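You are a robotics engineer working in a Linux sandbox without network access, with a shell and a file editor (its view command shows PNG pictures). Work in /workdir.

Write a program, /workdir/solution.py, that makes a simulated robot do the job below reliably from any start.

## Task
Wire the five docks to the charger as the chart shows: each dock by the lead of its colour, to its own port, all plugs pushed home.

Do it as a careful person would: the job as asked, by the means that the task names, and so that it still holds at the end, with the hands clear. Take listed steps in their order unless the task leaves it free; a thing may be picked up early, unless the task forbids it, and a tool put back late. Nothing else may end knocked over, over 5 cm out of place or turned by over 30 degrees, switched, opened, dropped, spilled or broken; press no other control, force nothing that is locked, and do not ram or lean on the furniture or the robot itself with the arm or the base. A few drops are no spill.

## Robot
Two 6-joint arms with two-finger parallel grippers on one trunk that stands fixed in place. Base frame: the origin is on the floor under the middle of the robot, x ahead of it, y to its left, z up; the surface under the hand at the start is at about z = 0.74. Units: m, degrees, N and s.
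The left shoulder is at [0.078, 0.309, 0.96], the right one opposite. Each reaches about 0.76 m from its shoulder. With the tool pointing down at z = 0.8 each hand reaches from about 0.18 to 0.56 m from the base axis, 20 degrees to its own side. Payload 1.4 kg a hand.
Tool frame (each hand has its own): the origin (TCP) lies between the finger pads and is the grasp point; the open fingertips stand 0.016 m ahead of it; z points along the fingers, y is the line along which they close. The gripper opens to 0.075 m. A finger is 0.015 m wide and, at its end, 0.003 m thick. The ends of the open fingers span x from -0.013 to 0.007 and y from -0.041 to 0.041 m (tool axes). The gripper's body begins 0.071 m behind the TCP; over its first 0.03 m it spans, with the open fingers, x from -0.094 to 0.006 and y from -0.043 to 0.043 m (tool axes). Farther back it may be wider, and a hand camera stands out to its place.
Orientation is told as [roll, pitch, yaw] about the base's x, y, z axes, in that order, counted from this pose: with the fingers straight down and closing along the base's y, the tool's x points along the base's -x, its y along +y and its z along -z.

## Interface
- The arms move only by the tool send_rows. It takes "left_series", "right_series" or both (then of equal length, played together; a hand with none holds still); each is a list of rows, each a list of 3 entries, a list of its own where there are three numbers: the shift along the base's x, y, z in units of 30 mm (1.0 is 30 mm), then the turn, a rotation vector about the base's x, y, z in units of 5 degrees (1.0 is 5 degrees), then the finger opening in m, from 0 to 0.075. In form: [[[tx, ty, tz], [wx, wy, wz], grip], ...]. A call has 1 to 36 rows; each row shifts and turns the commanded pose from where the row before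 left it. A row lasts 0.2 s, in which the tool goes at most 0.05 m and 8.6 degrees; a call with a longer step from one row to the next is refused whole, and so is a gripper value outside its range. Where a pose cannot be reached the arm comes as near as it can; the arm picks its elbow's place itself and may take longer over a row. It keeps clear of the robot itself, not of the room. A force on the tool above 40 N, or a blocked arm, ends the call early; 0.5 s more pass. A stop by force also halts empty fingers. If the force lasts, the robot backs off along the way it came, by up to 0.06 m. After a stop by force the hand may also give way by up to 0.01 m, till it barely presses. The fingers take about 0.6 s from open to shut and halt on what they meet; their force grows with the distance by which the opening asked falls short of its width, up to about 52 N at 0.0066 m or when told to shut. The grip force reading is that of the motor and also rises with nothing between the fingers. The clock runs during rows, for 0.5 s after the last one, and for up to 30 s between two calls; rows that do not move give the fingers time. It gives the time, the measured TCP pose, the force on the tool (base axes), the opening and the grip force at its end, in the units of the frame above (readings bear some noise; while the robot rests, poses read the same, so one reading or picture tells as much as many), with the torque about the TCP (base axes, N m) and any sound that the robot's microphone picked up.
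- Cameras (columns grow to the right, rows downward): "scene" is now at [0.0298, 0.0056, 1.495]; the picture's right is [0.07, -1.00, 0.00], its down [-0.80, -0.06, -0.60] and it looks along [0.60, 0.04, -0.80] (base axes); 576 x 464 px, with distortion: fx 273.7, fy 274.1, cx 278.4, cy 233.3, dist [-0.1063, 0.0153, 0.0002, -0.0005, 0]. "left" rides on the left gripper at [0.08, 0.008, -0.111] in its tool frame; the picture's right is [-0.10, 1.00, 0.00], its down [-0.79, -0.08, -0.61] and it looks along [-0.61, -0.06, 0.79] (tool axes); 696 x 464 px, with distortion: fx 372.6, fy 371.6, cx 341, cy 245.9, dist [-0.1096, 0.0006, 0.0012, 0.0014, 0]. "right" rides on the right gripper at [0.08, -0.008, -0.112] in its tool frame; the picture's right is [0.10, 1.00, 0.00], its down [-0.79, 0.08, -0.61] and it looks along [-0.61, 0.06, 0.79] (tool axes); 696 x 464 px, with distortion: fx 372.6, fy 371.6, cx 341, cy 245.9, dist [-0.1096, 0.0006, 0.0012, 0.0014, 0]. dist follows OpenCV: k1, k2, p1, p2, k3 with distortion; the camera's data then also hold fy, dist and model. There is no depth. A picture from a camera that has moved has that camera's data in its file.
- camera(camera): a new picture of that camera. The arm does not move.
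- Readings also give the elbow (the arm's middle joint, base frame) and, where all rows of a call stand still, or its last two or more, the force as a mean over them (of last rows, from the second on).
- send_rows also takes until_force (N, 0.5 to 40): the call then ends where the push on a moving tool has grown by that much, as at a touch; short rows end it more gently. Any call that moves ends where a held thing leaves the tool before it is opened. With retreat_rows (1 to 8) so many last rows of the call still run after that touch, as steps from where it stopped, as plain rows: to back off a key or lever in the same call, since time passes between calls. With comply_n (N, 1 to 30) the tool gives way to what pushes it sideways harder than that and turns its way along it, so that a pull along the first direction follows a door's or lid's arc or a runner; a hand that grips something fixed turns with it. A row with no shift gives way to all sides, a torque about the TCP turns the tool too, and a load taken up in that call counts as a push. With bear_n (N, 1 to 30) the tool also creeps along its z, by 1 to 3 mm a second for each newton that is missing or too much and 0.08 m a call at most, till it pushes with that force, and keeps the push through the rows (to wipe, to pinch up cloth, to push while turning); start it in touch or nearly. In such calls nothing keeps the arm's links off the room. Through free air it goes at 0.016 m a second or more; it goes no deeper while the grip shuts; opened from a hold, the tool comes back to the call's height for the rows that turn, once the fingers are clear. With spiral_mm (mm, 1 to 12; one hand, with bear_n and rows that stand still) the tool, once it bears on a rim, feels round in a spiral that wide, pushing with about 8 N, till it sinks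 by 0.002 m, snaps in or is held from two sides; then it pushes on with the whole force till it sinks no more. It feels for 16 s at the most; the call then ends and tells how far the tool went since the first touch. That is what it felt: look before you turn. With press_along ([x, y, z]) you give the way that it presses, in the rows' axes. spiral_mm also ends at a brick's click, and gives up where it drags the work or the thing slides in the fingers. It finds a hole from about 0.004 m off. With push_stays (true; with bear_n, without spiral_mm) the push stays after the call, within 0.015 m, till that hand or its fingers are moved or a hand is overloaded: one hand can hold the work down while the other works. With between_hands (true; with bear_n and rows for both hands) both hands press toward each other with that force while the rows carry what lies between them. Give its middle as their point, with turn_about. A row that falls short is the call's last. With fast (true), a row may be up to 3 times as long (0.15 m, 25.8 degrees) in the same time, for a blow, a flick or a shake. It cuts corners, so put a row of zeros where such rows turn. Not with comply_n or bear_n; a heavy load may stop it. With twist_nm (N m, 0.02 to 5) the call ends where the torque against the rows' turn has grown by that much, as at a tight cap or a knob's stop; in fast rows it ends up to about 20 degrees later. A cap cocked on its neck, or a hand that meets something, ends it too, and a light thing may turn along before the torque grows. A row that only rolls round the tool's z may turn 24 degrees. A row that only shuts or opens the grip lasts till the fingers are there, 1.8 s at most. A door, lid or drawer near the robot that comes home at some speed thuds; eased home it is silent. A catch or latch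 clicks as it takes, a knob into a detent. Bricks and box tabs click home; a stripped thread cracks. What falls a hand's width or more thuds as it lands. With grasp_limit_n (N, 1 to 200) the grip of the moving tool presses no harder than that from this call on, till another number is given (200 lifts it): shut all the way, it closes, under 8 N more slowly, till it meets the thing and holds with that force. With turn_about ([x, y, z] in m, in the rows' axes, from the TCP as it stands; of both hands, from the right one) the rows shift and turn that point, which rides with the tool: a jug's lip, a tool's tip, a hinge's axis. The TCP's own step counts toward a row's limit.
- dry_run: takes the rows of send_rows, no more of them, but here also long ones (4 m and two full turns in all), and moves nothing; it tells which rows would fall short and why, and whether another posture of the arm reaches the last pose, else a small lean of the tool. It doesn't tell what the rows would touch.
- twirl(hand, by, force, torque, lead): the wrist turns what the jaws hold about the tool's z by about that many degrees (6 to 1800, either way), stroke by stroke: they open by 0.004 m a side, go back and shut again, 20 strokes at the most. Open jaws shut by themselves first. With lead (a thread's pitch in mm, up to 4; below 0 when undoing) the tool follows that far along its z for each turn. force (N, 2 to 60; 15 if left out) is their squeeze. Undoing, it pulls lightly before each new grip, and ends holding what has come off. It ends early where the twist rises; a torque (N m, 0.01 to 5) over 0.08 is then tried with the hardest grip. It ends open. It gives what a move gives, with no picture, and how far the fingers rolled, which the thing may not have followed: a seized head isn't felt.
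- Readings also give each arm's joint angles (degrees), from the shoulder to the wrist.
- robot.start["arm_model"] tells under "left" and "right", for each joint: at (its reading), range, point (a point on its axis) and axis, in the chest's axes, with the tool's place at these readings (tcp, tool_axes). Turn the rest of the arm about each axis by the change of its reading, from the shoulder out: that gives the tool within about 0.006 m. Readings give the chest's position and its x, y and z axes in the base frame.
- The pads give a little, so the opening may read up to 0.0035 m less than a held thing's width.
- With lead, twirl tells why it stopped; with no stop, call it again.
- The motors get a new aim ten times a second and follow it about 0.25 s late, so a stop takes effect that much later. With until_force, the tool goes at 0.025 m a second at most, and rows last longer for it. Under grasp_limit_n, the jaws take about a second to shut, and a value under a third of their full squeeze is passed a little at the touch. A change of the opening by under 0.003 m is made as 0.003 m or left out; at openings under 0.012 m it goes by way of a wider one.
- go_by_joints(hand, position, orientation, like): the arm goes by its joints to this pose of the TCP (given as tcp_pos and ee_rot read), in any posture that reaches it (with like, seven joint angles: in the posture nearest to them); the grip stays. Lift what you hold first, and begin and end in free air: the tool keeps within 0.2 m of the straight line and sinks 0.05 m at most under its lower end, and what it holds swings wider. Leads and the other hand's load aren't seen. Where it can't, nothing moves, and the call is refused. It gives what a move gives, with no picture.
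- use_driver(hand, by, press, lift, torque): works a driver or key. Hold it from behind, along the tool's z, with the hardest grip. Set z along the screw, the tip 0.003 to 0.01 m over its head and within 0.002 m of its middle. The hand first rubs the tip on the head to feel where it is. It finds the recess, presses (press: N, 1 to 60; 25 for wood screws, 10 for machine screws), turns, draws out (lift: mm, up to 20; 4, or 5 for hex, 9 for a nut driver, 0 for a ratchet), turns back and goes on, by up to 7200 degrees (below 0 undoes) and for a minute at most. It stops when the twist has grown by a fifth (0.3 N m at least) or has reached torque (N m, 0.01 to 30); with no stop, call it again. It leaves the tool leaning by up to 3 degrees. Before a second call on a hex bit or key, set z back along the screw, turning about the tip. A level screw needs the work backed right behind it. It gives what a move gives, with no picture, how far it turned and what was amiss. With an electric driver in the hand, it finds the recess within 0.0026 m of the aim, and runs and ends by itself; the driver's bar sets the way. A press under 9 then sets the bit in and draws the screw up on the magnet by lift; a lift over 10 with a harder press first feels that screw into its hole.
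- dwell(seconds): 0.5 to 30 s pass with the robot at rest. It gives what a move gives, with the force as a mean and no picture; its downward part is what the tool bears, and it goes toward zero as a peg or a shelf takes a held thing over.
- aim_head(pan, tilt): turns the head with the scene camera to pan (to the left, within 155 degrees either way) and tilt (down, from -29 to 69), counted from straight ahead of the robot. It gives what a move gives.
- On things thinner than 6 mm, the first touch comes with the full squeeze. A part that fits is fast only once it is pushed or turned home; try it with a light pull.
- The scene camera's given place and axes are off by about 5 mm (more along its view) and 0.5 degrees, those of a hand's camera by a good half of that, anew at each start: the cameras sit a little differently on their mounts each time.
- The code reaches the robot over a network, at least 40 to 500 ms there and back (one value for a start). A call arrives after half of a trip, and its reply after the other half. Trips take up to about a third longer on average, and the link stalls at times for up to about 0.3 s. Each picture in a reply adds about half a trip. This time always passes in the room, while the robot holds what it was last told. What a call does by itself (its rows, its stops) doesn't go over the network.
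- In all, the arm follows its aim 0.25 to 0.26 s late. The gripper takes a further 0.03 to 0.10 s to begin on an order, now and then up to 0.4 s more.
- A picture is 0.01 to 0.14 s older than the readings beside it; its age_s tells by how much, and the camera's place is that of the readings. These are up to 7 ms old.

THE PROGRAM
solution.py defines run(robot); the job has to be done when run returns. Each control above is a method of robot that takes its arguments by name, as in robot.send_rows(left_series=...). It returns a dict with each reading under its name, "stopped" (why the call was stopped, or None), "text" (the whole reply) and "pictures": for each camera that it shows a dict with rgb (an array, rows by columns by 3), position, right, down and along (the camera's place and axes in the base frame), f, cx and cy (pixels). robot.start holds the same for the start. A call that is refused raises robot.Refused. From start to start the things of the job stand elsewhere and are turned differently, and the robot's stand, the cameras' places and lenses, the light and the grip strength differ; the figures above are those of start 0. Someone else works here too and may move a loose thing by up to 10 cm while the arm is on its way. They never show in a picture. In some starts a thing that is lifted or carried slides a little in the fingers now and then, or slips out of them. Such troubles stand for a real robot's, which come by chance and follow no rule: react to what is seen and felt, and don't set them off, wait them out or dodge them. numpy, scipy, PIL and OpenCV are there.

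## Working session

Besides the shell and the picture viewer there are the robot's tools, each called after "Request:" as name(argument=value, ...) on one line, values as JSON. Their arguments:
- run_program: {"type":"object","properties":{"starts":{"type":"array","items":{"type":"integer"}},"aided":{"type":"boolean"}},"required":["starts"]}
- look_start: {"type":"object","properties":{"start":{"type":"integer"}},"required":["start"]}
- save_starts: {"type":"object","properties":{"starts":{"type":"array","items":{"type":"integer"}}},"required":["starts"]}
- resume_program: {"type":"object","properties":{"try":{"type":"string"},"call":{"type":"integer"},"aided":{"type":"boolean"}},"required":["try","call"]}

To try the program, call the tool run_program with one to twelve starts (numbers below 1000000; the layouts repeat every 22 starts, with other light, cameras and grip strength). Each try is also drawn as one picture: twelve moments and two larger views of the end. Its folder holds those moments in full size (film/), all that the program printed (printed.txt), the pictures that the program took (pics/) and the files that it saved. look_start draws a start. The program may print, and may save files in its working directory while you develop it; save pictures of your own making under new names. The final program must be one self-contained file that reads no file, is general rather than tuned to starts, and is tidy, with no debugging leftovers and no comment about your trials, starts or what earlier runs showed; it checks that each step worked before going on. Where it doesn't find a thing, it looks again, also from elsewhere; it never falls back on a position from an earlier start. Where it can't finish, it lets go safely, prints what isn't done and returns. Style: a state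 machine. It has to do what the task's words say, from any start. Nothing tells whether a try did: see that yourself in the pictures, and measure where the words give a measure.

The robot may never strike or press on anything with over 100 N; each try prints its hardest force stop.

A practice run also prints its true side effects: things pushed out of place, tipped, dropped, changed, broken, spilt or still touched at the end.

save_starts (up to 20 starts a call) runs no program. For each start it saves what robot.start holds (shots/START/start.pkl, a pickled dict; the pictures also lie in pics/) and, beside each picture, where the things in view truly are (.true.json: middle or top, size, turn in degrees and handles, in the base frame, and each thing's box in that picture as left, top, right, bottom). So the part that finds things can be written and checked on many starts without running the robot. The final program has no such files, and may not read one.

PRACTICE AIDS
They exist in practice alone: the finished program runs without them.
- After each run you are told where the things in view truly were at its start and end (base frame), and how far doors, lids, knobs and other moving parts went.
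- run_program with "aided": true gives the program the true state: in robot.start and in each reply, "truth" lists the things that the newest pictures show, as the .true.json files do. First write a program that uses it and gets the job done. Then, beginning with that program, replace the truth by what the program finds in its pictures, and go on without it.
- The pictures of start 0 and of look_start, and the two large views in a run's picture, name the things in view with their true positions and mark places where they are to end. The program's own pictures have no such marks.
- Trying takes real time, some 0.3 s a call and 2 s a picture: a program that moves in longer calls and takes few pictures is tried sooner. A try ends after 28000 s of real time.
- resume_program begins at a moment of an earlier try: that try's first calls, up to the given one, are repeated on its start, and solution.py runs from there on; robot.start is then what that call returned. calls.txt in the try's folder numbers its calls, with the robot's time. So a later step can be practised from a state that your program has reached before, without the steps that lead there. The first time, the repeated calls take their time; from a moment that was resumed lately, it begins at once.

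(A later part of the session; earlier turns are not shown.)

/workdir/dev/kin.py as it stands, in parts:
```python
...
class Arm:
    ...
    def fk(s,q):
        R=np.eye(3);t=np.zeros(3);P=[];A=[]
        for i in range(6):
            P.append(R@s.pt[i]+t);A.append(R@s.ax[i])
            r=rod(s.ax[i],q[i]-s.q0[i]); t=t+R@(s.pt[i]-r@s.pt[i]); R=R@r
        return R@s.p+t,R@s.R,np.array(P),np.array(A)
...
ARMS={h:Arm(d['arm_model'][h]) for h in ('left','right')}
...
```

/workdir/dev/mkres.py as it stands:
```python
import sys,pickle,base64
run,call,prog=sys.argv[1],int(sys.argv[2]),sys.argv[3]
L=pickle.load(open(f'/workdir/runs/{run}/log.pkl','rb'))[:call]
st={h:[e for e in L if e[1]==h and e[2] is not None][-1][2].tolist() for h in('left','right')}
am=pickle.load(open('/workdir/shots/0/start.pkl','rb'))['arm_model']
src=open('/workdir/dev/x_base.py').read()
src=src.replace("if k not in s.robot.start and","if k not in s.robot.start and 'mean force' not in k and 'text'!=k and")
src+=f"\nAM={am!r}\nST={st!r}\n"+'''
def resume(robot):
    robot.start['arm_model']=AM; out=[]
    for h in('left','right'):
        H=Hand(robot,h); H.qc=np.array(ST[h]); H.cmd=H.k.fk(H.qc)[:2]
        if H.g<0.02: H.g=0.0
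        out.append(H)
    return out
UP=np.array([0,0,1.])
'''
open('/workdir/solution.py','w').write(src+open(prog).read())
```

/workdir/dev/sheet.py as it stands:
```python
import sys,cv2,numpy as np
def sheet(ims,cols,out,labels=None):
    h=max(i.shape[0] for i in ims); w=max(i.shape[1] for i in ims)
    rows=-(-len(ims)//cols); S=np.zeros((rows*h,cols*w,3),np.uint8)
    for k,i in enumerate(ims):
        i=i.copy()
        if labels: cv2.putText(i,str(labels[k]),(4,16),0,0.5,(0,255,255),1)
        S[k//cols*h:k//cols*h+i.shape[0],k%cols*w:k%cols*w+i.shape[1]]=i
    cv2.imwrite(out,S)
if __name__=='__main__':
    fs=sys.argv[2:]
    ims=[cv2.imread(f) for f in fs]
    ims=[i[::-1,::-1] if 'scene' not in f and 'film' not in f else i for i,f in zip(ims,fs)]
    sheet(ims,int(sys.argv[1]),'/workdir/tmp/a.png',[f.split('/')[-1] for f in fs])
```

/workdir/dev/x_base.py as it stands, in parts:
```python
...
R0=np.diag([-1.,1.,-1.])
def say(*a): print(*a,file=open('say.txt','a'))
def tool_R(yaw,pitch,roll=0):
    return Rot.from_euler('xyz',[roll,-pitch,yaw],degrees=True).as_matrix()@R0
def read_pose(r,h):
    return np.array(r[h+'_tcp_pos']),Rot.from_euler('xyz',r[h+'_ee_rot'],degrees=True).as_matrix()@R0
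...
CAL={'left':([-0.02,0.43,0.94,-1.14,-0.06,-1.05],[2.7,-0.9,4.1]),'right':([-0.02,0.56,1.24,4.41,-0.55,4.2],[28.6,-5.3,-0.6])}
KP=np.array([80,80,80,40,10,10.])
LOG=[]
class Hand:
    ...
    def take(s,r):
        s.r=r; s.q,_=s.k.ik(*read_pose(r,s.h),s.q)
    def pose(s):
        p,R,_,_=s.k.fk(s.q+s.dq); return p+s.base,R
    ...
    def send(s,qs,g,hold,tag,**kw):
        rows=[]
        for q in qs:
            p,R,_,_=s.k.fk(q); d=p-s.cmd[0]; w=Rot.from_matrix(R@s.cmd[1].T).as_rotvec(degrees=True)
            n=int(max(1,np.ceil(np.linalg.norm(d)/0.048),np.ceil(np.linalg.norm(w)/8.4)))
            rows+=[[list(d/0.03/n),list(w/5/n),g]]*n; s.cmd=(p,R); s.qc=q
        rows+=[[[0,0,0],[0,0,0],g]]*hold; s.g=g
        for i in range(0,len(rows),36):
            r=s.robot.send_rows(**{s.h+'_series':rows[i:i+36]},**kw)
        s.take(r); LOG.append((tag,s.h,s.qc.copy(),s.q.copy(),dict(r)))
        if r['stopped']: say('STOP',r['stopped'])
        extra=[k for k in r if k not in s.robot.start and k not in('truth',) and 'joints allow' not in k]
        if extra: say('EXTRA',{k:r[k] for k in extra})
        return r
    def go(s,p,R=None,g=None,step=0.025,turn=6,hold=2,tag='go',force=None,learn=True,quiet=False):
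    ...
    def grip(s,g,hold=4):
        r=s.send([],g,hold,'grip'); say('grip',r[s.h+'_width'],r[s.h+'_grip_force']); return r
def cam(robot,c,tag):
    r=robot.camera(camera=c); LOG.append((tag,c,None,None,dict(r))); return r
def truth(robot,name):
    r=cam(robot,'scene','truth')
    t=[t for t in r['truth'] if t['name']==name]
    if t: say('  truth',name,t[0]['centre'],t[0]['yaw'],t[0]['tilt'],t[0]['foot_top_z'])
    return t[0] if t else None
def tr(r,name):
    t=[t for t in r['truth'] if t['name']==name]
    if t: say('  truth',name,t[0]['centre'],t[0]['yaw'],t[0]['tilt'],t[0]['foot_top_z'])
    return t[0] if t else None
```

View /workdir/tmp/a.png

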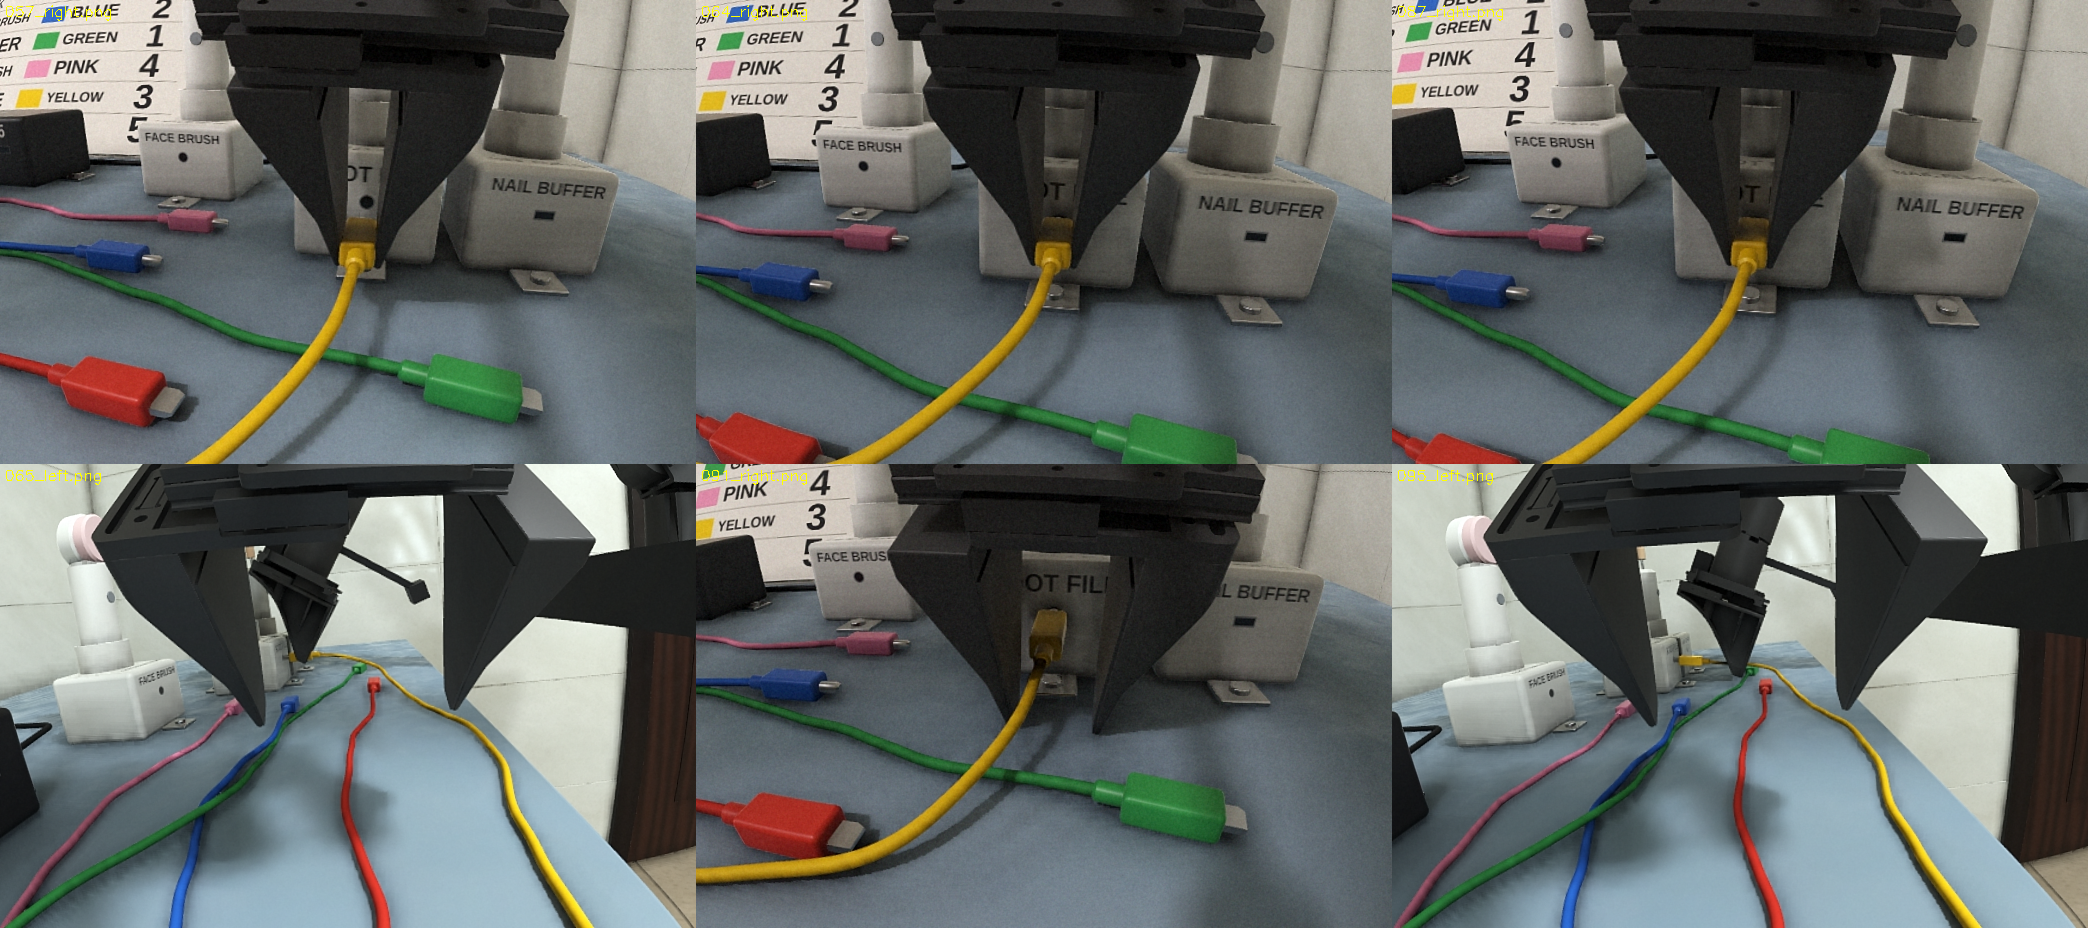

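View /workdir/start0/pics/000_scene.png

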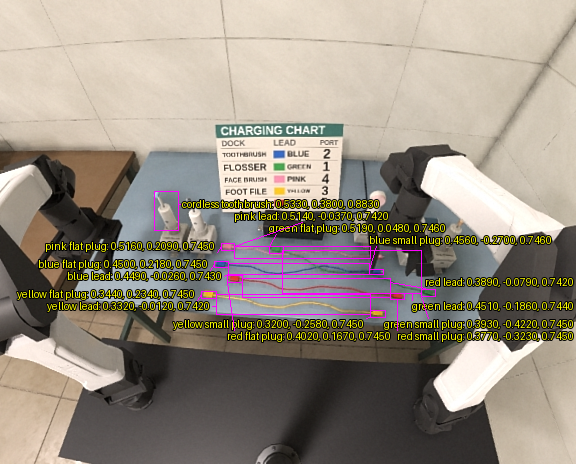

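```bash
cd /workdir; python3 -c "
import cv2,numpy as np
P='runs/008_start0/pics/'
ims=[]
for n in ['065_left','088_left','095_left']:
    im=cv2.imread(P+n+'.png')[::-1,::-1]
    ims.append(cv2.resize(im[150:240,250:350],None,fx=6,fy=6,interpolation=cv2.INTER_CUBIC))
im=cv2.imread(P+'094_right.png')[::-1,::-1]
ims.append(cv2.resize(im[110:200,300:400],None,fx=6,fy=6,interpolation=cv2.INTER_CUBIC))
cv2.imwrite('tmp/a.png',np.vstack([np.hstack(ims[:2]),np.hstack(ims[2:])]))
"; cat runs/008_start0/printed.txt | head -30; cat shots/0/pics/*scene*.true.json | python3 -m json.tool | head -80
```

```text
{
    "time_s": 0.0,
    "things": [
        {
            "name": "blue lead",
            "centre": [
                0.449,
                -0.026,
                0.743
            ],
            "corners": [
                [
                    0.45,
                    0.197,
                    0.745
                ],
                [
                    0.455,
                    -0.249,
                    0.747
                ],
                [
                    0.455,
                    -0.249,
                    0.747
                ],
                [
                    0.45,
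                    0.197,
                    0.745
                ]
            ],
            "top_z": 0.747,
            "box": [
                228,
                263,
                369,
                274
            ]
        },
        {
            "name": "blue flat plug",
            "centre": [
                0.45,
                0.218,
                0.745
            ],
            "size": [
                0.017,
                0.011,
                0.046
            ],
            "yaw": -1.0,
            "tilt": 90,
            "foot_top_z": [
                0.74,
                0.751
            ],
            "box": [
                214,
                261,
                228,
                267
            ]
        },
        {
            "name": "blue small plug",
            "centre": [
                0.456,
                -0.27,
                0.746
            ],
            "size": [
                0.013,
                0.011,
                0.046
            ],
            "yaw": -178.0,
            "tilt": 87,
            "foot_top_z": [
```

View /workdir/tmp/a.png

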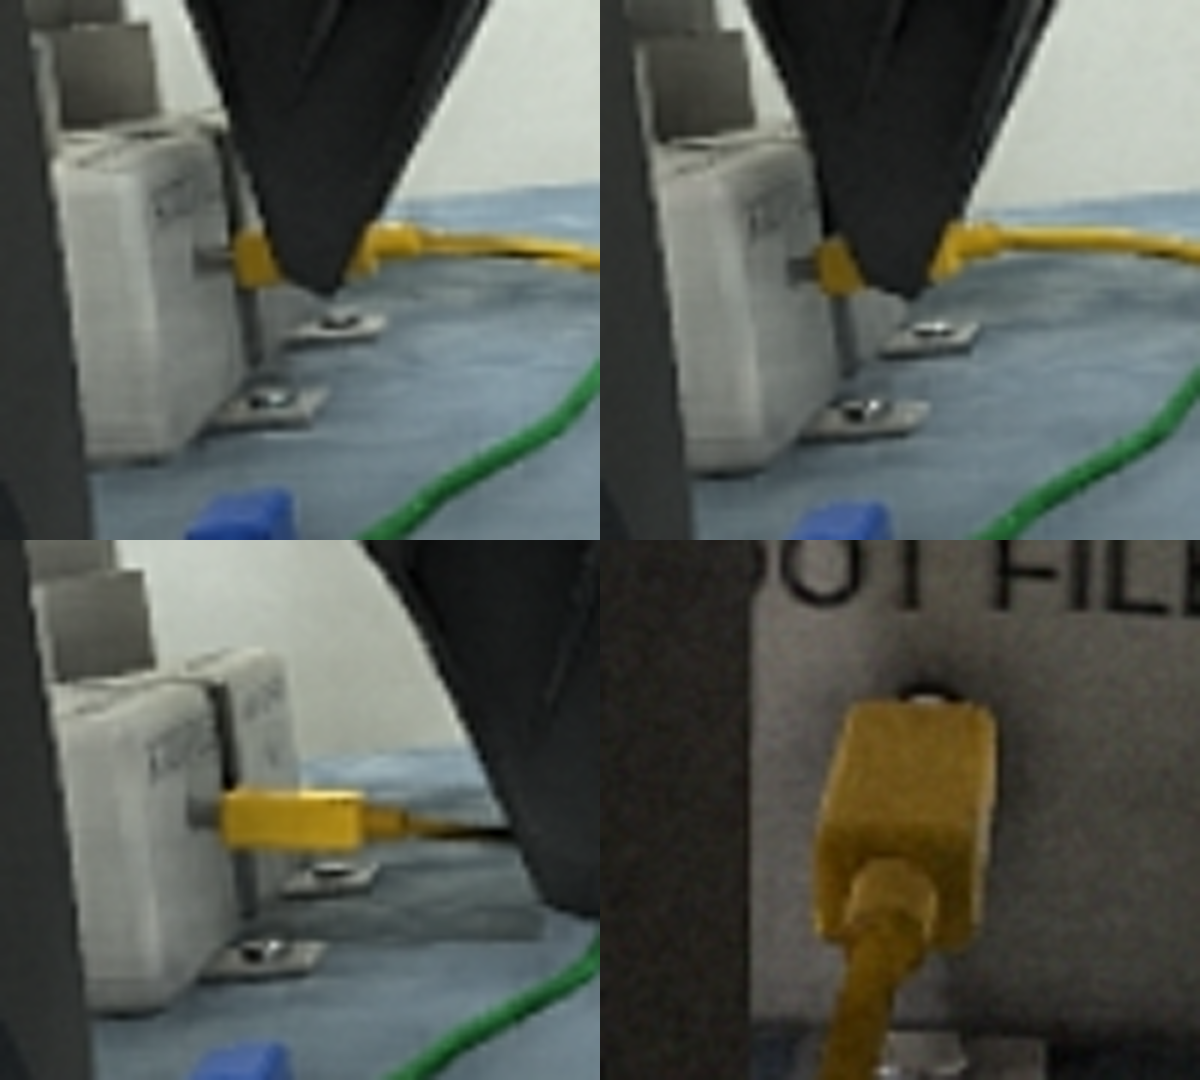

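```bash
cd /workdir; cat > dev/a7.py <<'E'
import sys,pickle,numpy as np
sys.path.insert(0,'dev')
from kin import *
np.set_printoptions(precision=2,suppress=True,linewidth=200)
L=pickle.load(open(f'runs/{sys.argv[1]}/log.pkl','rb'))
for tag,h,qc,q,r in L:
    if qc is None: continue
    a=ARMS[h]; p,R,P,A=a.fk(q); pc=a.fk(qc)[0]
    F=np.array(r.get(h+'_mean force',r[h+'_contact_force'])); T=np.array(r[h+'_wrist_torque'])
    tau=-(np.cross(A,p-P)@F+A@T)
    print(tag,'dq',np.degrees(qc-q),'tau',tau,'F',F,'T',T,'dp',(pc-p)*1e3)
print(L[-3][4]['text'] if 'text' in L[-3][4] else '')
for e in L:
    if e[0]=='push22' and e[2] is not None: print(e[4]['text'])
E
python3 dev/a7.py 008_start0
```

```text
go dq [ 0.33 -0.21 -1.04  0.69  0.77 -0.54] tau [ 0.44 -1.45 -1.76 -0.79 -0.13 -0.07] F [-2.67 -0.45 -3.1 ] T [ 0.08 -0.12 -0.02] dp [ 5.31 -1.89  4.86]
go dq [ 0.38  1.19 -0.82  0.47  0.66  0.36] tau [ 0.29 -0.23 -1.85 -0.99 -0.09  0.07] F [-6.01  0.48  1.72] T [-0.04 -0.09  0.1 ] dp [ 0.8   0.78 -4.9 ]
go dq [ 0.42  1.16 -1.06  0.77  0.57  0.32] tau [ 0.3  -0.36 -2.03 -1.09 -0.06  0.04] F [-6.31  0.51  1.54] T [ 0.01 -0.09  0.1 ] dp [ 1.5   1.21 -4.28]
go dq [ 0.45  1.37 -0.95  0.1  -0.46 -0.01] tau [ 0.49 -0.12 -2.22 -1.25 -0.15 -0.05] F [-7.57  0.58  2.77] T [ 0.01 -0.06 -0.01] dp [ 3.29  3.81 -4.82]
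push0 dq [ 0.58  1.64 -1.03 -2.36  0.83  0.35] tau [ 0.5   0.29 -2.76 -1.62 -0.11  0.  ] F [-10.48   1.03   4.97] T [ 0.01 -0.1   0.08] dp [11.48 -0.84 -1.6 ]
push3 dq [ 0.57  1.26 -0.98 -3.39  0.01 -0.38] tau [ 0.74  0.56 -1.78 -1.13 -0.17 -0.06] F [-7.88 -0.02  4.68] T [ 0.11 -0.04  0.01] dp [16.45 -0.21  3.11]
push6 dq [ 0.41  0.88 -1.   -4.38 -1.84  0.08] tau [ 0.73 -0.2  -2.66 -1.53 -0.3  -0.  ] F [-9.04  0.32  3.16] T [-0.05 -0.03 -0.01] dp [21.9   3.08  8.29]
push9 dq [ 0.56  0.62 -2.01 -5.25 -1.75 -0.23] tau [ 0.82 -1.05 -3.86 -2.12 -0.31 -0.11] F [-11.02   0.7    1.8 ] T [ 0.   -0.04 -0.07] dp [32.5   1.18 17.54]
push12 dq [ 0.72  0.17 -2.92 -7.42 -2.31  0.23] tau [ 0.75 -1.94 -5.04 -2.75 -0.36 -0.05] F [-12.82   1.2    0.41] T [-0.08  0.04 -0.03] dp [47.35  0.87 31.19]
push15 dq [ 0.89 -0.13 -2.98 -8.63 -2.13 -0.11] tau [ 1.12 -2.25 -5.54 -3.01 -0.41 -0.07] F [-14.     0.46   0.  ] T [0.03 0.01 0.  ] dp [52.53  0.29 36.84]
push18 dq [  1.06  -0.54  -3.4  -10.5   -2.65   0.07] tau [ 1.34 -2.87 -6.05 -3.21 -0.48 -0.05] F [-14.42  -0.05  -1.56] T [ 0.05 -0.03  0.02] dp [62.55  1.03 47.39]
push22 dq [  1.26  -1.16  -3.74 -13.18  -3.52   0.5 ] tau [ 1.57 -3.23 -6.15 -3.29 -0.68  0.07] F [-13.97  -0.8   -2.51] T [-0.05  0.1   0.05] dp [74.86  2.88 61.73]
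push26 dq [  1.68  -2.1   -4.14 -16.21  -4.61   0.44] tau [ 2.03 -4.04 -6.85 -3.59 -0.91  0.05] F [-14.68  -1.59  -4.37] T [-0.06  0.09 -0.01] dp [89.74  6.13 79.9 ]
go dq [ 1.09 -3.79  2.47 -3.72  0.25 -0.49] tau [-1.64  7.76  4.54  1.64  1.03 -0.16] F [-1.96  4.48 21.01] T [ 0.11 -0.27  0.08] dp [ 9.08  4.46 20.83]
grip dq [ 1.36 -5.65  2.08 -5.55 -1.06 -0.52] tau [-1.27  6.79  3.21  0.73  0.63 -0.13] F [-3.15  4.23 20.75] T [-0.03  0.06  0.  ] dp [25.88  5.46 37.83]
go dq [ 1.01 -7.72  1.96 -3.51 -1.52 -0.84] tau [-0.46 -0.31  1.31  0.87  0.26 -0.04] F [ 5.24 -0.26 -3.79] T [ 0.07 -0.05 -0.01] dp [23.76  3.14 44.61]
clock: 105.3
left_tcp_pos: [0.3833, -0.0852, 0.806]
left_ee_rot: [0.5, -41.1, -84.3]
left_contact_force: [-0.4, 0.2, 0.7]
left_mean force: [-0.16, 0.48, 0.01]
left_wrist_torque: [-0.01, 0.01, 0.03]
left_width: 0.075
left_grip_force: 0.1
left_joint angles: [44.6, 40.1, 0.0, 97.4, 8.3, 65.5, -32.0]
left_elbow: [0.1949, 0.167, 1.162]
right_tcp_pos: [0.4026, -0.4062, 0.7726]
right_ee_rot: [-3.1, -30.3, 2.9]
right_contact_force: [6.2, -1.4, -2.7]
right_mean force: [5.24, -0.26, -3.79]
right_wrist_torque: [0.07, -0.05, -0.01]
right_width: 0.03
right_grip_force: 0.2
right_joint angles: [-18.6, 23.0, 0.0, 133.4, -5.9, 82.3, -18.6]
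right_elbow: [0.1769, -0.339, 1.203]
right joints allow a turn about the tool's z of: [140.0, -100.0]
chest position: [-0.0001, -0.0001, 0.9599]
chest axes: [[1.0, 0.0, 0.0], [0.0, 1.0, 0.0], [0.0, 0.0, 1.0]]
head pan, tilt: [4.3, 53.2]
stops so far: 2, the hardest at 40 N
clock: 95.7
left_tcp_pos: [0.3824, -0.0859, 0.8059]
left_ee_rot: [0.4, -41.1, -84.4]
left_contact_force: [-3.9, 3.3, 0.7]
left_mean force: [-4.44, 4.29, 1.26]
left_wrist_torque: [0.03, -0.02, 0.06]
left_width: 0.075
left_grip_force: 0.1
left_joint angles: [44.7, 40.1, 0.0, 97.5, 8.3, 65.5, -32.0]
left_elbow: [0.1949, 0.166, 1.162]
right_tcp_pos: [0.4602, -0.3927, 0.798]
right_ee_rot: [-4.6, -35.8, 5.8]
right_contact_force: [-14.4, 0.0, -2.4]
right_mean force: [-13.97, -0.8, -2.51]
right_wrist_torque: [-0.05, 0.1, 0.05]
right_width: 0.012
right_grip_force: 52.0
right_joint angles: [-14.2, 24.7, 0.0, 125.0, -5.2, 82.8, -16.3]
right_elbow: [0.186, -0.332, 1.1999]
right joints allow a turn about the tool's z of: [130.0, -100.0]
chest position: [-0.0002, -0.0002, 0.9599]
chest axes: [[1.0, 0.0, 0.0001], [0.0, 1.0, 0.0001], [-0.0001, -0.0001, 1.0]]
head pan, tilt: [4.3, 53.2]
```

```bash
cd /workdir; python3 - <<'E'
import re
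s=open('dev/x_base.py').read()
s=s.replace("KP=np.array([80,80,80,40,10,10.])","KP=np.array([80,80,80,10,10,10.])")
s=s.replace("        if r['stopped']: say('STOP',r['stopped'])\n","        if r['stopped']:\n            say('STOP',r['stopped'])\n            if 'commanded pose is now' in r['stopped']: s.cmd=read_pose(r,s.h); s.qc=s.q.copy()\n")
s=s.replace("if k not in s.robot.start and k not in('truth',)","if k not in s.robot.start and k not in('truth','stops so far')")
open('dev/x_base.py','w').write(s)
m=open('dev/mkres.py').read()
m=m.replace("L=pickle.load(open(f'/workdir/runs/{run}/log.pkl','rb'))[:call]","""L=[]
for part in run.split('+'):
    name,_,c=part.partition(':')
    L+=pickle.load(open(f'/workdir/runs/{name}/log.pkl','rb'))
    L=L[:int(c) if c else call]""")
open('dev/mkres.py','w').write(m)
E
cat > dev/x3.py <<'E'
def show(H,r,tag):
    p,R=H.pose(); say(tag,p,Rot.from_matrix(R@R0).as_euler('xyz',degrees=True).round(1),'F',r[H.h+'_contact_force'],r.get(H.h+'_mean force'),'T',r[H.h+'_wrist_torque'],r['clock'])
    say('   ',[l for l in r['text'].split('\n') if not l.startswith(('left','right','chest','head','clock'))])
def run(robot):
    L,H=resume(robot); name='yellow small plug'
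    try:
        for f in (10,15,20,25,30):
            r=robot.send_rows(right_series=[[[0,0,0],[0,0,0],0.0]]*10,bear_n=f,press_along=[1,0,0]); H.take(r); show(H,r,'bear%d'%f)
            tr(cam(robot,'left','side'),name)
    finally:
        pickle.dump(LOG,open('log.pkl','wb'))
E
python3 dev/mkres.py 007_start0:43+008_start0 53 dev/x3.py; head -c 600 runs/008_start0/calls.txt | head -3; sed -n 42,56p runs/008_start0/calls.txt
```

```text
1 1.8 s send_rows
2 6.2 s send_rows
3 6.6 s camera
42 63.8 s send_rows
43 67.1 s send_rows
44 69.0 s send_rows
45 69.4 s camera
46 71.4 s send_rows
47 71.8 s camera
48 73.4 s send_rows
49 73.8 s camera
50 75.5 s send_rows
51 75.9 s camera
52 76.5 s camera
53 78.7 s send_rows
54 79.0 s camera
55 80.9 s send_rows
56 81.3 s camera
```

Request:
resume_program(try="008_start0", call=53, aided=true)

```text
start 0: the program ran to its end; ended at 95 s after 10 calls; force stops 1, the hardest at 41 N; side effects: charge yellow lead b is still touched; charge foot file is still touched; picture: runs/009_start0/film.png
truly, at the start (base frame, m): blue lead middle [0.449, -0.026, 0.743]; blue flat plug middle [0.45, 0.218, 0.745], turned -1.0 degrees; blue small plug middle [0.456, -0.27, 0.746], turned -178.0 degrees; green lead middle [0.451, -0.186, 0.744]; green flat plug middle [0.519, 0.048, 0.746], turned -17.0 degrees; green small plug middle [0.393, -0.422, 0.745], turned 166.0 degrees; pink lead middle [0.514, -0.037, 0.742]; pink flat plug middle [0.516, 0.209, 0.745], turned 0.0 degrees; pink small plug middle [0.511, -0.283, 0.745], turned 180.0 degrees; yellow lead middle [0.332, -0.012, 0.742]; yellow flat plug middle [0.344, 0.234, 0.745], turned -3.0 degrees; yellow small plug middle [0.32, -0.258, 0.745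], turned 177.0 degrees; red lead middle [0.389, -0.079, 0.742]; red flat plug middle [0.402, 0.167, 0.745], turned -3.0 degrees; red small plug middle [0.377, -0.323, 0.745], turned 177.0 degrees; cordless toothbrush middle [0.533, 0.38, 0.883], turned -90.0 degrees
truly, at the end (base frame, m): blue lead middle [0.449, -0.026, 0.743]; blue small plug middle [0.455, -0.271, 0.746], turned -177.0 degrees; green lead middle [0.452, -0.189, 0.744]; green small plug middle [0.394, -0.427, 0.745], turned 165.0 degrees; pink lead middle [0.514, -0.037, 0.742]; pink small plug middle [0.511, -0.283, 0.745], turned 180.0 degrees; yellow lead middle [0.338, -0.211, 0.764]; yellow flat plug middle [0.329, 0.028, 0.745], turned -3.0 degrees; yellow small plug middle [0.446, -0.384, 0.793], turned -92.0 degrees; red lead middle [0.389, -0.079, 0.742]; red flat plug middle [0.402, 0.167, 0.745], turned -3.0 degrees; red small plug middle [0.377, -0.323, 0.745], turned 177.0 degrees; cordless foot file middle [0.541, -0.391, 0.862], turned -91.0 degrees; cordless nail buffer middle [0.533, -0.48, 0.861], turned -90.0 degrees; cordless face brush middle [0.613, -0.25, 0.865], turned -90.0 degrees; charging chart middle [0.779, 0.055, 0.873], turned -85.0 degrees
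```

```bash
cd /workdir; cat runs/009_start0/say.txt; ls runs/009_start0/pics
```

```text
bear10 [ 0.4599 -0.3878  0.7768] [  0.5 -28.8  -0.7] F [-16.9, 0.6, 10.9] [-14.01, 1.08, 9.29] T [0.06, -0.16, 0.12] 81.6
    []
  truth yellow small plug [0.465, -0.39, 0.775] -91.0 86 [0.768, 0.782]
bear15 [ 0.4626 -0.3872  0.7773] [  0.8 -25.6  -1.2] F [-20.7, 1.6, 16.9] [-18.68, 1.49, 14.61] T [0.11, -0.21, 0.19] 85.0
    []
  truth yellow small plug [0.466, -0.39, 0.777] -91.0 83 [0.768, 0.785]
bear20 [ 0.4644 -0.3872  0.7782] [  1.1 -21.3  -1.6] F [-24.7, 1.5, 21.0] [-22.77, 1.58, 19.22] T [0.18, -0.31, 0.19] 88.6
    []
  truth yellow small plug [0.467, -0.39, 0.778] -91.0 80 [0.768, 0.787]
bear25 [ 0.4629 -0.3881  0.7806] [  1.1 -20.2  -1.6] F [-0.7, 0.3, 3.8] [-27.16, 2.11, 21.24] T [-0.23, -0.79, 0.08] 90.8
    ['stops so far: 1, the hardest at 41 N', 'stopped in row 4 (right hand): the force on the tool passed its limit at 41 N (the readings are from after the stop); the commanded pose is now the measured one']
  truth yellow small plug [0.467, -0.39, 0.778] -91.0 80 [0.768, 0.787]
bear30 [ 0.4467 -0.3828  0.7938] [ 3.3 -7.4 -2. ] F [-32.4, 2.6, 17.3] [-24.89, 2.71, 10.17] T [-0.3, -3.29, 0.23] 94.2
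    ['stops so far: 1, the hardest at 41 N']
  truth yellow small plug [0.446, -0.384, 0.793] -92.0 66 [0.778, 0.807]
071_left.json
071_left.png
073_left.json
073_left.png
076_left.json
076_left.png
078_left.json
078_left.png
081_left.json
081_left.png
```

```bash
cd /workdir; python3 dev/kin.py; python3 - <<'E'
import sys; sys.path.insert(0,'dev')
from kin import *
np.set_printoptions(precision=4,suppress=True,linewidth=200)
a=ARMS['right']; print(np.degrees(a.rng).T); print(np.degrees(a.q0))
print('points in tool frame',(a.pt-a.p)@a.R); print('axes',a.ax@a.R); print(a.pt)
E
```

```text
left 90 40  rows x=0.6..0.2, cols y=0.55..-0.55; margin in deg
       55  50  45  40  35  30  25  20  15  10   5   0  -5 -10 -15 -20 -25 -30 -35 -40 -45 -50 -55
0.60    .   .  11   .   .   .   .   .   .   .   .   .   .   .   .   .   .   .   .   .   .   .   .
0.55   47  45  39  32  24  16   9   .   .   .   .   .   .   .   .   .   .   .   .   .   .   .   .
0.50   51  48  40  32  24  15   7   0   .   .   .   .   .   .   .   .   .   .   .   .   .   .   .
0.45   52  50  42  33  23  14   5   .   .   .   .   .   .   .   .   .   .   .   .   .   .   .   .
0.40   53  50  44  33  22  12   2   .   .   .   .   .   .   .   .   .   .   .   .   .   .   .   .
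0.35   49  45  43  34  22   9   .   .   .   .   .   .   .   .   .   .   .   .   .   .   .   .   .
0.30   38  32  30  30  20   6   .   .   .   .   .   .   .   .   .   .   .   .   .   .   .   .   .
0.25   27  21  18  18  18   1   .   .   .   .   .   .   .   .   .   .   .   .   .   .   .   .   .
0.20   18  11   6   6  11   .   .   .   .   .   .   .   .   .   .   .   .   .   .   .   .   .   .
right 90 40  rows x=0.6..0.2, cols y=0.55..-0.55; margin in deg
       55  50  45  40  35  30  25  20  15  10   5   0  -5 -10 -15 -20 -25 -30 -35 -40 -45 -50 -55
0.60    .   .   .   .   .   .   .   .   .   .   .   .   .   .  11   .   .   .   .   .   .   .   .
0.55    .   .   .   .   .   .   .   .   .   .  20  44  47  45  39  32  24  16   9   .   .   .   .
0.50    .   .   .   .   .   .   .   .   .  44  53  53  51  48  40  32  24  15   7   0   .   .   .
0.45    .   .   .   .   .   .   .   .  48  57  56  54  52  50  42  33  23  14   5   .   .   .   .
0.40    .   .   .   .   .   .   .  48  58  60  58  55  53  50  44  33  22  12   2   .   .   .   .
0.35    .   .   .   .   .   .  44  56  64  62  60  56  49  45  43  34  22   9   .   .   .   .   .
0.30    .   .   .   .   .  22  52  62  67  64  54  45  37  32  30  30  20   6   .   .   .   .   .
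0.25    .   .   .   .   .  45  57  66  68  56  45  35  27  21  18  18  18   1   .   .   .   .   .
0.20    .   .   .   .   .  50  61  69  62  49  38  27  18  10   6   6  11   .   .   .   .   .   .
left -90 40  rows x=0.6..0.2, cols y=0.55..-0.55; margin in deg
       55  50  45  40  35  30  25  20  15  10   5   0  -5 -10 -15 -20 -25 -30 -35 -40 -45 -50 -55
0.60    .   .   .   .   .   .   .   .  11   .   .   .   .   .   .   .   .   .   .   .   .   .   .
0.55    .   .   .   .   9  16  24  32  39  45  47  44  20   .   .   .   .   .   .   .   .   .   .
0.50    .   .   .   0   7  15  24  32  40  48  51  53  53  44   .   .   .   .   .   .   .   .   .
0.45    .   .   .   .   5  14  23  33  42  50  52  54  56  57  48   .   .   .   .   .   .   .   .
0.40    .   .   .   .   2  12  22  33  44  50  53  55  58  60  58  48   .   .   .   .   .   .   .
0.35    .   .   .   .   .   9  22  34  43  45  49  56  60  62  64  56  44   .   .   .   .   .   .
0.30    .   .   .   .   .   6  20  30  30  32  37  45  54  64  67  62  52  22   .   .   .   .   .
0.25    .   .   .   .   .   1  18  18  18  21  27  35  45  56  68  66  57  45   .   .   .   .   .
0.20    .   .   .   .   .   .  11   6   6  11  18  27  38  49  62  69  61  50   .   .   .   .   .
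right -90 40  rows x=0.6..0.2, cols y=0.55..-0.55; margin in deg
       55  50  45  40  35  30  25  20  15  10   5   0  -5 -10 -15 -20 -25 -30 -35 -40 -45 -50 -55
0.60    .   .   .   .   .   .   .   .   .   .   .   .   .   .   .   .   .   .   .   .  11   .   .
0.55    .   .   .   .   .   .   .   .   .   .   .   .   .   .   .   .   9  16  24  32  39  45  47
0.50    .   .   .   .   .   .   .   .   .   .   .   .   .   .   .   0   7  15  24  32  40  48  51
0.45    .   .   .   .   .   .   .   .   .   .   .   .   .   .   .   .   5  14  23  33  42  50  52
0.40    .   .   .   .   .   .   .   .   .   .   .   .   .   .   .   .   2  12  22  33  44  50  53
0.35    .   .   .   .   .   .   .   .   .   .   .   .   .   .   .   .   .   9  22  34  43  45  49
0.30    .   .   .   .   .   .   .   .   .   .   .   .   .   .   .   .   .   6  20  30  30  32  37
0.25    .   .   .   .   .   .   .   .   .   .   .   .   .   .   .   .   .   1  18  18  18  21  27
0.20    .   .   .   .   .   .   .   .   .   .   .   .   .   .   .   .   .   .  11   6   6  10  18
left 0 40  rows x=0.6..0.2, cols y=0.55..-0.55; margin in deg
       55  50  45  40  35  30  25  20  15  10   5   0  -5 -10 -15 -20 -25 -30 -35 -40 -45 -50 -55
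0.60   53  58  62  65  66  66  66  64  62  58  53  46   .   .   .   .   .   .   .   .   .   .   .
0.55   63  67  70  70  67  66  67  70  70  67  63  57  48   .   .   .   .   .   .   .   .   .   .
0.50   66  67  60  56  53  52  53  56  60  67  66  63  58  48   .   .   .   .   .   .   .   .   .
0.45   64  55  48  43  40  38  40  43  48  55  64  61  59  56  41   .   .   .   .   .   .   .   .
0.40   54  44  37  31  27  26  27  31  37  44  54  59  57  55  52   .   .   .   .   .   .   .   .
0.35   45  35  27  20  16  14  16  20  27  35  45  56  54  53  52  38   .   .   .   .   .   .   .
0.30   39  28  18  10   5   3   5  10  18  28  39  51  52  51  50  43   .   .   .   .   .   .   .
0.25   34  22  11   2   .   .   .   2  11  22  34  47  50  48  46  42   .   .   .   .   .   .   .
0.20   32  20   8   .   .   .   .   .   8  20  32  44  41  40  38  37   .   .   .   .   .   .   .
right 0 40  rows x=0.6..0.2, cols y=0.55..-0.55; margin in deg
       55  50  45  40  35  30  25  20  15  10   5   0  -5 -10 -15 -20 -25 -30 -35 -40 -45 -50 -55
0.60    .   .   .   .   .   .   .   .   .   .   .  46  53  59  62  65  66  66  66  65  62  58  53
0.55    .   .   .   .   .   .   .   .   .   .  48  57  63  67  70  70  67  66  67  70  70  67  63
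0.50    .   .   .   .   .   .   .   .   .  48  58  63  66  67  60  56  53  52  53  56  60  67  66
0.45    .   .   .   .   .   .   .   .  42  56  59  61  64  55  48  43  40  38  40  43  48  55  64
0.40    .   .   .   .   .   .   .   .  52  55  57  59  54  44  37  31  27  26  27  31  37  44  54
0.35    .   .   .   .   .   .   .  39  52  53  54  56  45  35  27  20  16  14  16  20  27  35  45
0.30    .   .   .   .   .   .   .  43  50  51  52  51  39  28  18  10   5   3   5  10  18  28  39
0.25    .   .   .   .   .   .   .  42  46  48  50  47  34  22  11   2   .   .   .   2  11  22  34
0.20    .   .   .   .   .   .   .  37  38  40  42  44  32  20   8   .   .   .   .   .   8  20  32
[[-148.  -88.    2.  -88.    2. -118.]
 [ 173.  118.  175.   88.  178.  118.]]
[15.22 12.11 91.32 76.54 89.38 14.84]
points in tool frame [[ 0.2722 -0.0864  0.06  ]
 [ 0.253  -0.0808  0.0191]
 [ 0.2001 -0.0639 -0.2389]
 [-0.0438  0.0008 -0.2403]
 [-0.0822  0.0101 -0.1663]
 [-0.044  -0.     -0.131 ]]
axes [[ 0.0022  0.0106 -0.9999]
 [ 0.2562  0.9665  0.0108]
 [ 0.2562  0.9665  0.0108]
 [ 0.2562  0.9665  0.0108]
 [ 0.9666 -0.2562  0.    ]
 [ 0.      0.      1.    ]]
[[ 0.06   -0.3     0.9191]
 [ 0.0793 -0.2947  0.96  ]
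 [ 0.1327 -0.2802  1.2181]
 [ 0.3761 -0.214   1.2196]
 [ 0.4143 -0.2036  1.1456]
 [ 0.3761 -0.2136  1.1103]]
```

```bash
cd /workdir; cat > dev/x4.py <<'E'
UP=np.array([0,0,1.]); X=np.array([1.,0,0])
def tcp_for(c,yaw,pitch):
    R=tool_R(yaw,pitch); off=np.array([-0.001,0,0.0095])
    return np.array(c)-R@off,R
def pick(robot,H,name,pitch):
    t=truth(robot,name); yaw=t['yaw']+90
    c=np.array(t['centre']); c[2]=0.7455
    p,R=tcp_for(c,yaw,pitch)
    H.go(p+UP*0.07,R,g=0.03)
    H.go(p+UP*0.02,step=0.015)
    H.go(p,step=0.008); tr(cam(robot,H.h,'down'),name)
    H.grip(0.0); tr(cam(robot,H.h,'closed'),name)
    H.go(p+UP*0.03,step=0.01); tr(cam(robot,H.h,'lifted'),name)
def regrip(robot,H,name,spot,yaw,p0,p1,w):
    p,R=tcp_for(spot,yaw,p0)
    H.go(p+UP*0.03,R,step=0.02); H.go(p,step=0.008); tr(cam(robot,H.h,'set'),name)
    H.grip(w+0.005); tr(cam(robot,H.h,'caged'),name)
    for a in np.linspace(p0,p1,4)[1:]:
        p,R=tcp_for(np.array(spot)-Rot.from_euler('z',yaw,degrees=True).apply([0.002,0,0]),yaw,a); H.go(p+UP*0.001,R,turn=4,hold=0 if a<p1 else 2)
    tr(cam(robot,H.h,'pitched'),name)
    H.grip(0.0); tr(cam(robot,H.h,'closed'),name)
    H.go(p+UP*0.03,step=0.01); tr(cam(robot,H.h,'lifted'),name)
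def run(robot):
    L=Hand(robot,'left'); H=Hand(robot,'right')
    try:
        L.go([0.25,0.5,1.0],tool_R(0,0))
        name='yellow small plug'
        H.go([0.32,-0.26,0.9],tool_R(-90,0))
        pick(robot,H,name,0)
        regrip(robot,H,name,[0.35,-0.39,0.7455],-20,0,43,0.013)
        L.go([0.3,0.1,0.95],tool_R(-60,20)); L.go([0.40,-0.10,0.79],tool_R(-88,42))
        p,R=tcp_for([0.43,-0.39,0.773],0,43); H.go(p,R); tr(cam(robot,'right','pre'),name); cam(robot,'left','side')
        H.go(p+X*0.015,step=0.005)
        tr(cam(robot,'right','pre'),name)
    finally:
        pickle.dump(LOG,open('log.pkl','wb'))
E
cat dev/x_base.py dev/x4.py > solution.py
```

```text
(no output)
```

Request:
run_program(starts=[0], aided=true)

```text
start 0: the program ran to its end; ended at 53 s after 31 calls; force stops 0; side effects: charge yellow lead b is still touched; picture: runs/010_start0/film.png
truly, at the start (base frame, m): blue lead middle [0.449, -0.026, 0.743]; blue flat plug middle [0.45, 0.218, 0.745], turned -1.0 degrees; blue small plug middle [0.456, -0.27, 0.746], turned -178.0 degrees; green lead middle [0.451, -0.186, 0.744]; green flat plug middle [0.519, 0.048, 0.746], turned -17.0 degrees; green small plug middle [0.393, -0.422, 0.745], turned 166.0 degrees; pink lead middle [0.514, -0.037, 0.742]; pink flat plug middle [0.516, 0.209, 0.745], turned 0.0 degrees; pink small plug middle [0.511, -0.283, 0.745], turned 180.0 degrees; yellow lead middle [0.332, -0.012, 0.742]; yellow flat plug middle [0.344, 0.234, 0.745], turned -3.0 degrees; yellow small plug middle [0.32, -0.258, 0.745], turned 177.0 degrees; red lead middle [0.389, -0.079, 0.742]; red flat plug middle [0.402, 0.167, 0.745], turned -3.0 degrees; red small plug middle [0.377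, -0.323, 0.745], turned 177.0 degrees; cordless toothbrush middle [0.533, 0.38, 0.883], turned -90.0 degrees
truly, at the end (base frame, m): blue lead middle [0.449, -0.026, 0.743]; blue small plug middle [0.456, -0.27, 0.746], turned -178.0 degrees; green lead middle [0.451, -0.186, 0.744]; green small plug middle [0.393, -0.422, 0.745], turned 166.0 degrees; pink lead middle [0.514, -0.037, 0.742]; pink small plug middle [0.511, -0.283, 0.745], turned 180.0 degrees; yellow lead middle [0.344, -0.213, 0.748]; yellow flat plug middle [0.323, 0.029, 0.745], turned -1.0 degrees; yellow small plug middle [0.459, -0.392, 0.771], turned -89.0 degrees; red lead middle [0.389, -0.079, 0.742]; red flat plug middle [0.402, 0.167, 0.745], turned -3.0 degrees; red small plug middle [0.377, -0.323, 0.745], turned 177.0 degrees; cordless foot file middle [0.533, -0.39, 0.86], turned -90.0 degrees; cordless nail buffer middle [0.533, -0.48, 0.861], turned -90.0 degrees; cordless face brush middle [0.613, -0.25, 0.865], turned -90.0 degrees; charging chart middle [0.779, 0.055, 0.873], turned -85.0 degrees
```

```bash
cd /workdir; cat runs/010_start0/say.txt; ls runs/010_start0/pics/*.png | grep -v scene; python3 dev/sheet.py 3 $(ls runs/010_start0/pics/*.png | grep -v scene | tail -9)
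```

```text
EXTRA {'left_mean force': [-4.49, -4.01, -3.38], 'right_mean force': [0.27, 0.03, -0.28]}
go left [0.25 0.5  1.  ] err [-0.5 -0.4  1.9] [ 0.  -0.2  0.4] F [-3.7, -4.4, -3.7] w 0.075 0.2
EXTRA {'left_mean force': [-4.01, -4.37, -3.4], 'right_mean force': [4.94, 1.34, 1.19]}
go right [ 0.32 -0.26  0.9 ] err [ 2.9 -0.1  1.7] [-0.4 -0.8  0.3] F [5.4, 1.8, 1.4] w 0.075 0.2
  truth yellow small plug [0.32, -0.258, 0.745] 177.0 90 [0.74, 0.751]
EXTRA {'left_mean force': [-3.74, -4.37, -3.6], 'right_mean force': [0.31, -1.62, 2.61]}
go right [ 0.3201 -0.257   0.825 ] err [-0.5  0.2 -0.5] [ 0.1 -0.2  0. ] F [-0.1, -2.1, 3.2] w 0.0302 0.1
EXTRA {'left_mean force': [-3.22, -4.59, -3.21], 'right_mean force': [0.3, -0.67, 3.17]}
go right [ 0.3201 -0.257   0.775 ] err [-0.7 -0.5 -0.1] [-0.1 -0.1 -0. ] F [1.1, 0.5, 2.7] w 0.0302 0.0
EXTRA {'left_mean force': [-3.87, -4.1, -3.04], 'right_mean force': [0.02, 0.3, 3.63]}
go right [ 0.3201 -0.257   0.755 ] err [ 0.9 -0.1 -0.6] [ 0.3 -0.1 -0.2] F [0.2, 0.3, 2.9] w 0.0302 0.0
  truth yellow small plug [0.32, -0.258, 0.745] 177.0 90 [0.74, 0.751]
EXTRA {'left_mean force': [-3.41, -3.91, -3.11], 'right_mean force': [0.28, -0.14, 4.37]}
grip 0.012 52.4
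  truth yellow small plug [0.322, -0.258, 0.746] 177.0 90 [0.74, 0.751]
EXTRA {'left_mean force': [-3.32, -4.29, -2.62], 'right_mean force': [-0.2, -0.57, -4.22]}
go right [ 0.3201 -0.257   0.785 ] err [2.8 0.2 2.6] [ 0.1 -0.3  0. ] F [0.3, -1.5, -4.6] w 0.012 52.1
  truth yellow small plug [0.322, -0.257, 0.778] 177.0 90 [0.772, 0.783]
EXTRA {'left_mean force': [-3.03, -3.47, -2.82], 'right_mean force': [-5.78, 2.93, 0.86]}
go right [ 0.3491 -0.3897  0.785 ] err [ 1.3 -0.7  1.7] [-0.2 -0.2 -0.1] F [-5.7, 2.8, 1.1] w 0.012 51.9
EXTRA {'left_mean force': [-2.78, -3.04, -2.54], 'right_mean force': [0.78, 0.42, 3.03]}
go right [ 0.3491 -0.3897  0.755 ] err [ 1.   0.4 -0.4] [ 0.  -0.3 -0. ] F [-0.5, 0.5, 3.9] w 0.012 51.9
  truth yellow small plug [0.35, -0.389, 0.747] -110.0 91 [0.741, 0.753]
EXTRA {'left_mean force': [-3.01, -3.36, -2.39], 'right_mean force': [0.0, 0.31, 3.07]}
grip 0.018 0.0
  truth yellow small plug [0.35, -0.389, 0.745] -121.0 90 [0.74, 0.751]
go right [ 0.345  -0.3882  0.7555] err [-2.6  0.8 -0. ] [0.2 0.8 0.1] F [5.0, -3.5, -4.1] w 0.018 0.0
go right [ 0.343  -0.3875  0.7544] err [-7.2  2.   0.7] [ 0.6  1.7 -0.1] F [0.1, -1.8, 4.0] w 0.018 0.0
EXTRA {'left_mean force': [-2.37, -2.94, -1.85], 'right_mean force': [-13.11, 2.61, 26.91]}
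go right [ 0.3413 -0.3868  0.7528] err [-10.7   2.8   0.4] [ 0.2  0.9 -0.1] F [-12.6, 3.0, 27.5] w 0.018 0.0
  truth yellow small plug [0.349, -0.393, 0.746] -126.0 90 [0.74, 0.751]
EXTRA {'left_mean force': [-2.47, -2.84, -2.05], 'right_mean force': [-5.55, 0.8, 11.45]}
grip 0.012 52.1
  truth yellow small plug [0.361, -0.395, 0.746] -108.0 91 [0.74, 0.752]
EXTRA {'left_mean force': [-2.54, -2.84, -1.69], 'right_mean force': [-0.83, -0.2, -5.43]}
go right [ 0.3413 -0.3868  0.7818] err [ 3.9 -1.5  2.7] [-0.1 -0.8 -0. ] F [0.0, 0.1, -5.3] w 0.012 52.1
  truth yellow small plug [0.366, -0.396, 0.775] -108.0 91 [0.769, 0.782]
EXTRA {'left_mean force': [-3.79, 3.32, -2.53], 'right_mean force': [-0.22, -0.03, -5.01]}
go left [0.3  0.1  0.95] err [ 2.2 -2.6  0.7] [-0.3 -0.5 -0.2] F [-3.4, 3.7, -1.5] w 0.075 0.1
EXTRA {'left_mean force': [-5.79, 5.73, 1.61], 'right_mean force': [0.04, 0.31, -4.81]}
go left [ 0.4  -0.1   0.79] err [ 3.3 -2.9  4.5] [-0.4 -0.8  0.1] F [-6.2, 5.8, 3.2] w 0.075 0.0
EXTRA {'left_mean force': [-5.26, 5.43, 2.03], 'right_mean force': [-3.43, 3.19, 2.18]}
go right [ 0.4228 -0.39    0.7793] err [-0.2 -0.  -2. ] [ 0.2  0.3 -0.2] F [-4.1, 3.2, 1.9] w 0.0118 52.7
  truth yellow small plug [0.444, -0.389, 0.77] -88.0 90 [0.765, 0.776]
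EXTRA {'left_mean force': [-5.17, 5.29, 2.18], 'right_mean force': [-4.99, 0.41, 2.63]}
go right [ 0.4378 -0.39    0.7793] err [-0.4 -0.5 -1.6] [ 0.2  0.5 -0.1] F [-4.3, 0.1, 3.5] w 0.0118 52.2
  truth yellow small plug [0.459, -0.392, 0.771] -89.0 90 [0.766, 0.777]
runs/010_start0/pics/000_left.png
runs/010_start0/pics/000_right.png
runs/010_start0/pics/009_right.png
runs/010_start0/pics/011_right.png
runs/010_start0/pics/014_right.png
runs/010_start0/pics/018_right.png
runs/010_start0/pics/020_right.png
runs/010_start0/pics/025_right.png
runs/010_start0/pics/027_right.png
runs/010_start0/pics/030_right.png
runs/010_start0/pics/036_right.png
runs/010_start0/pics/037_left.png
runs/010_start0/pics/039_right.png
```

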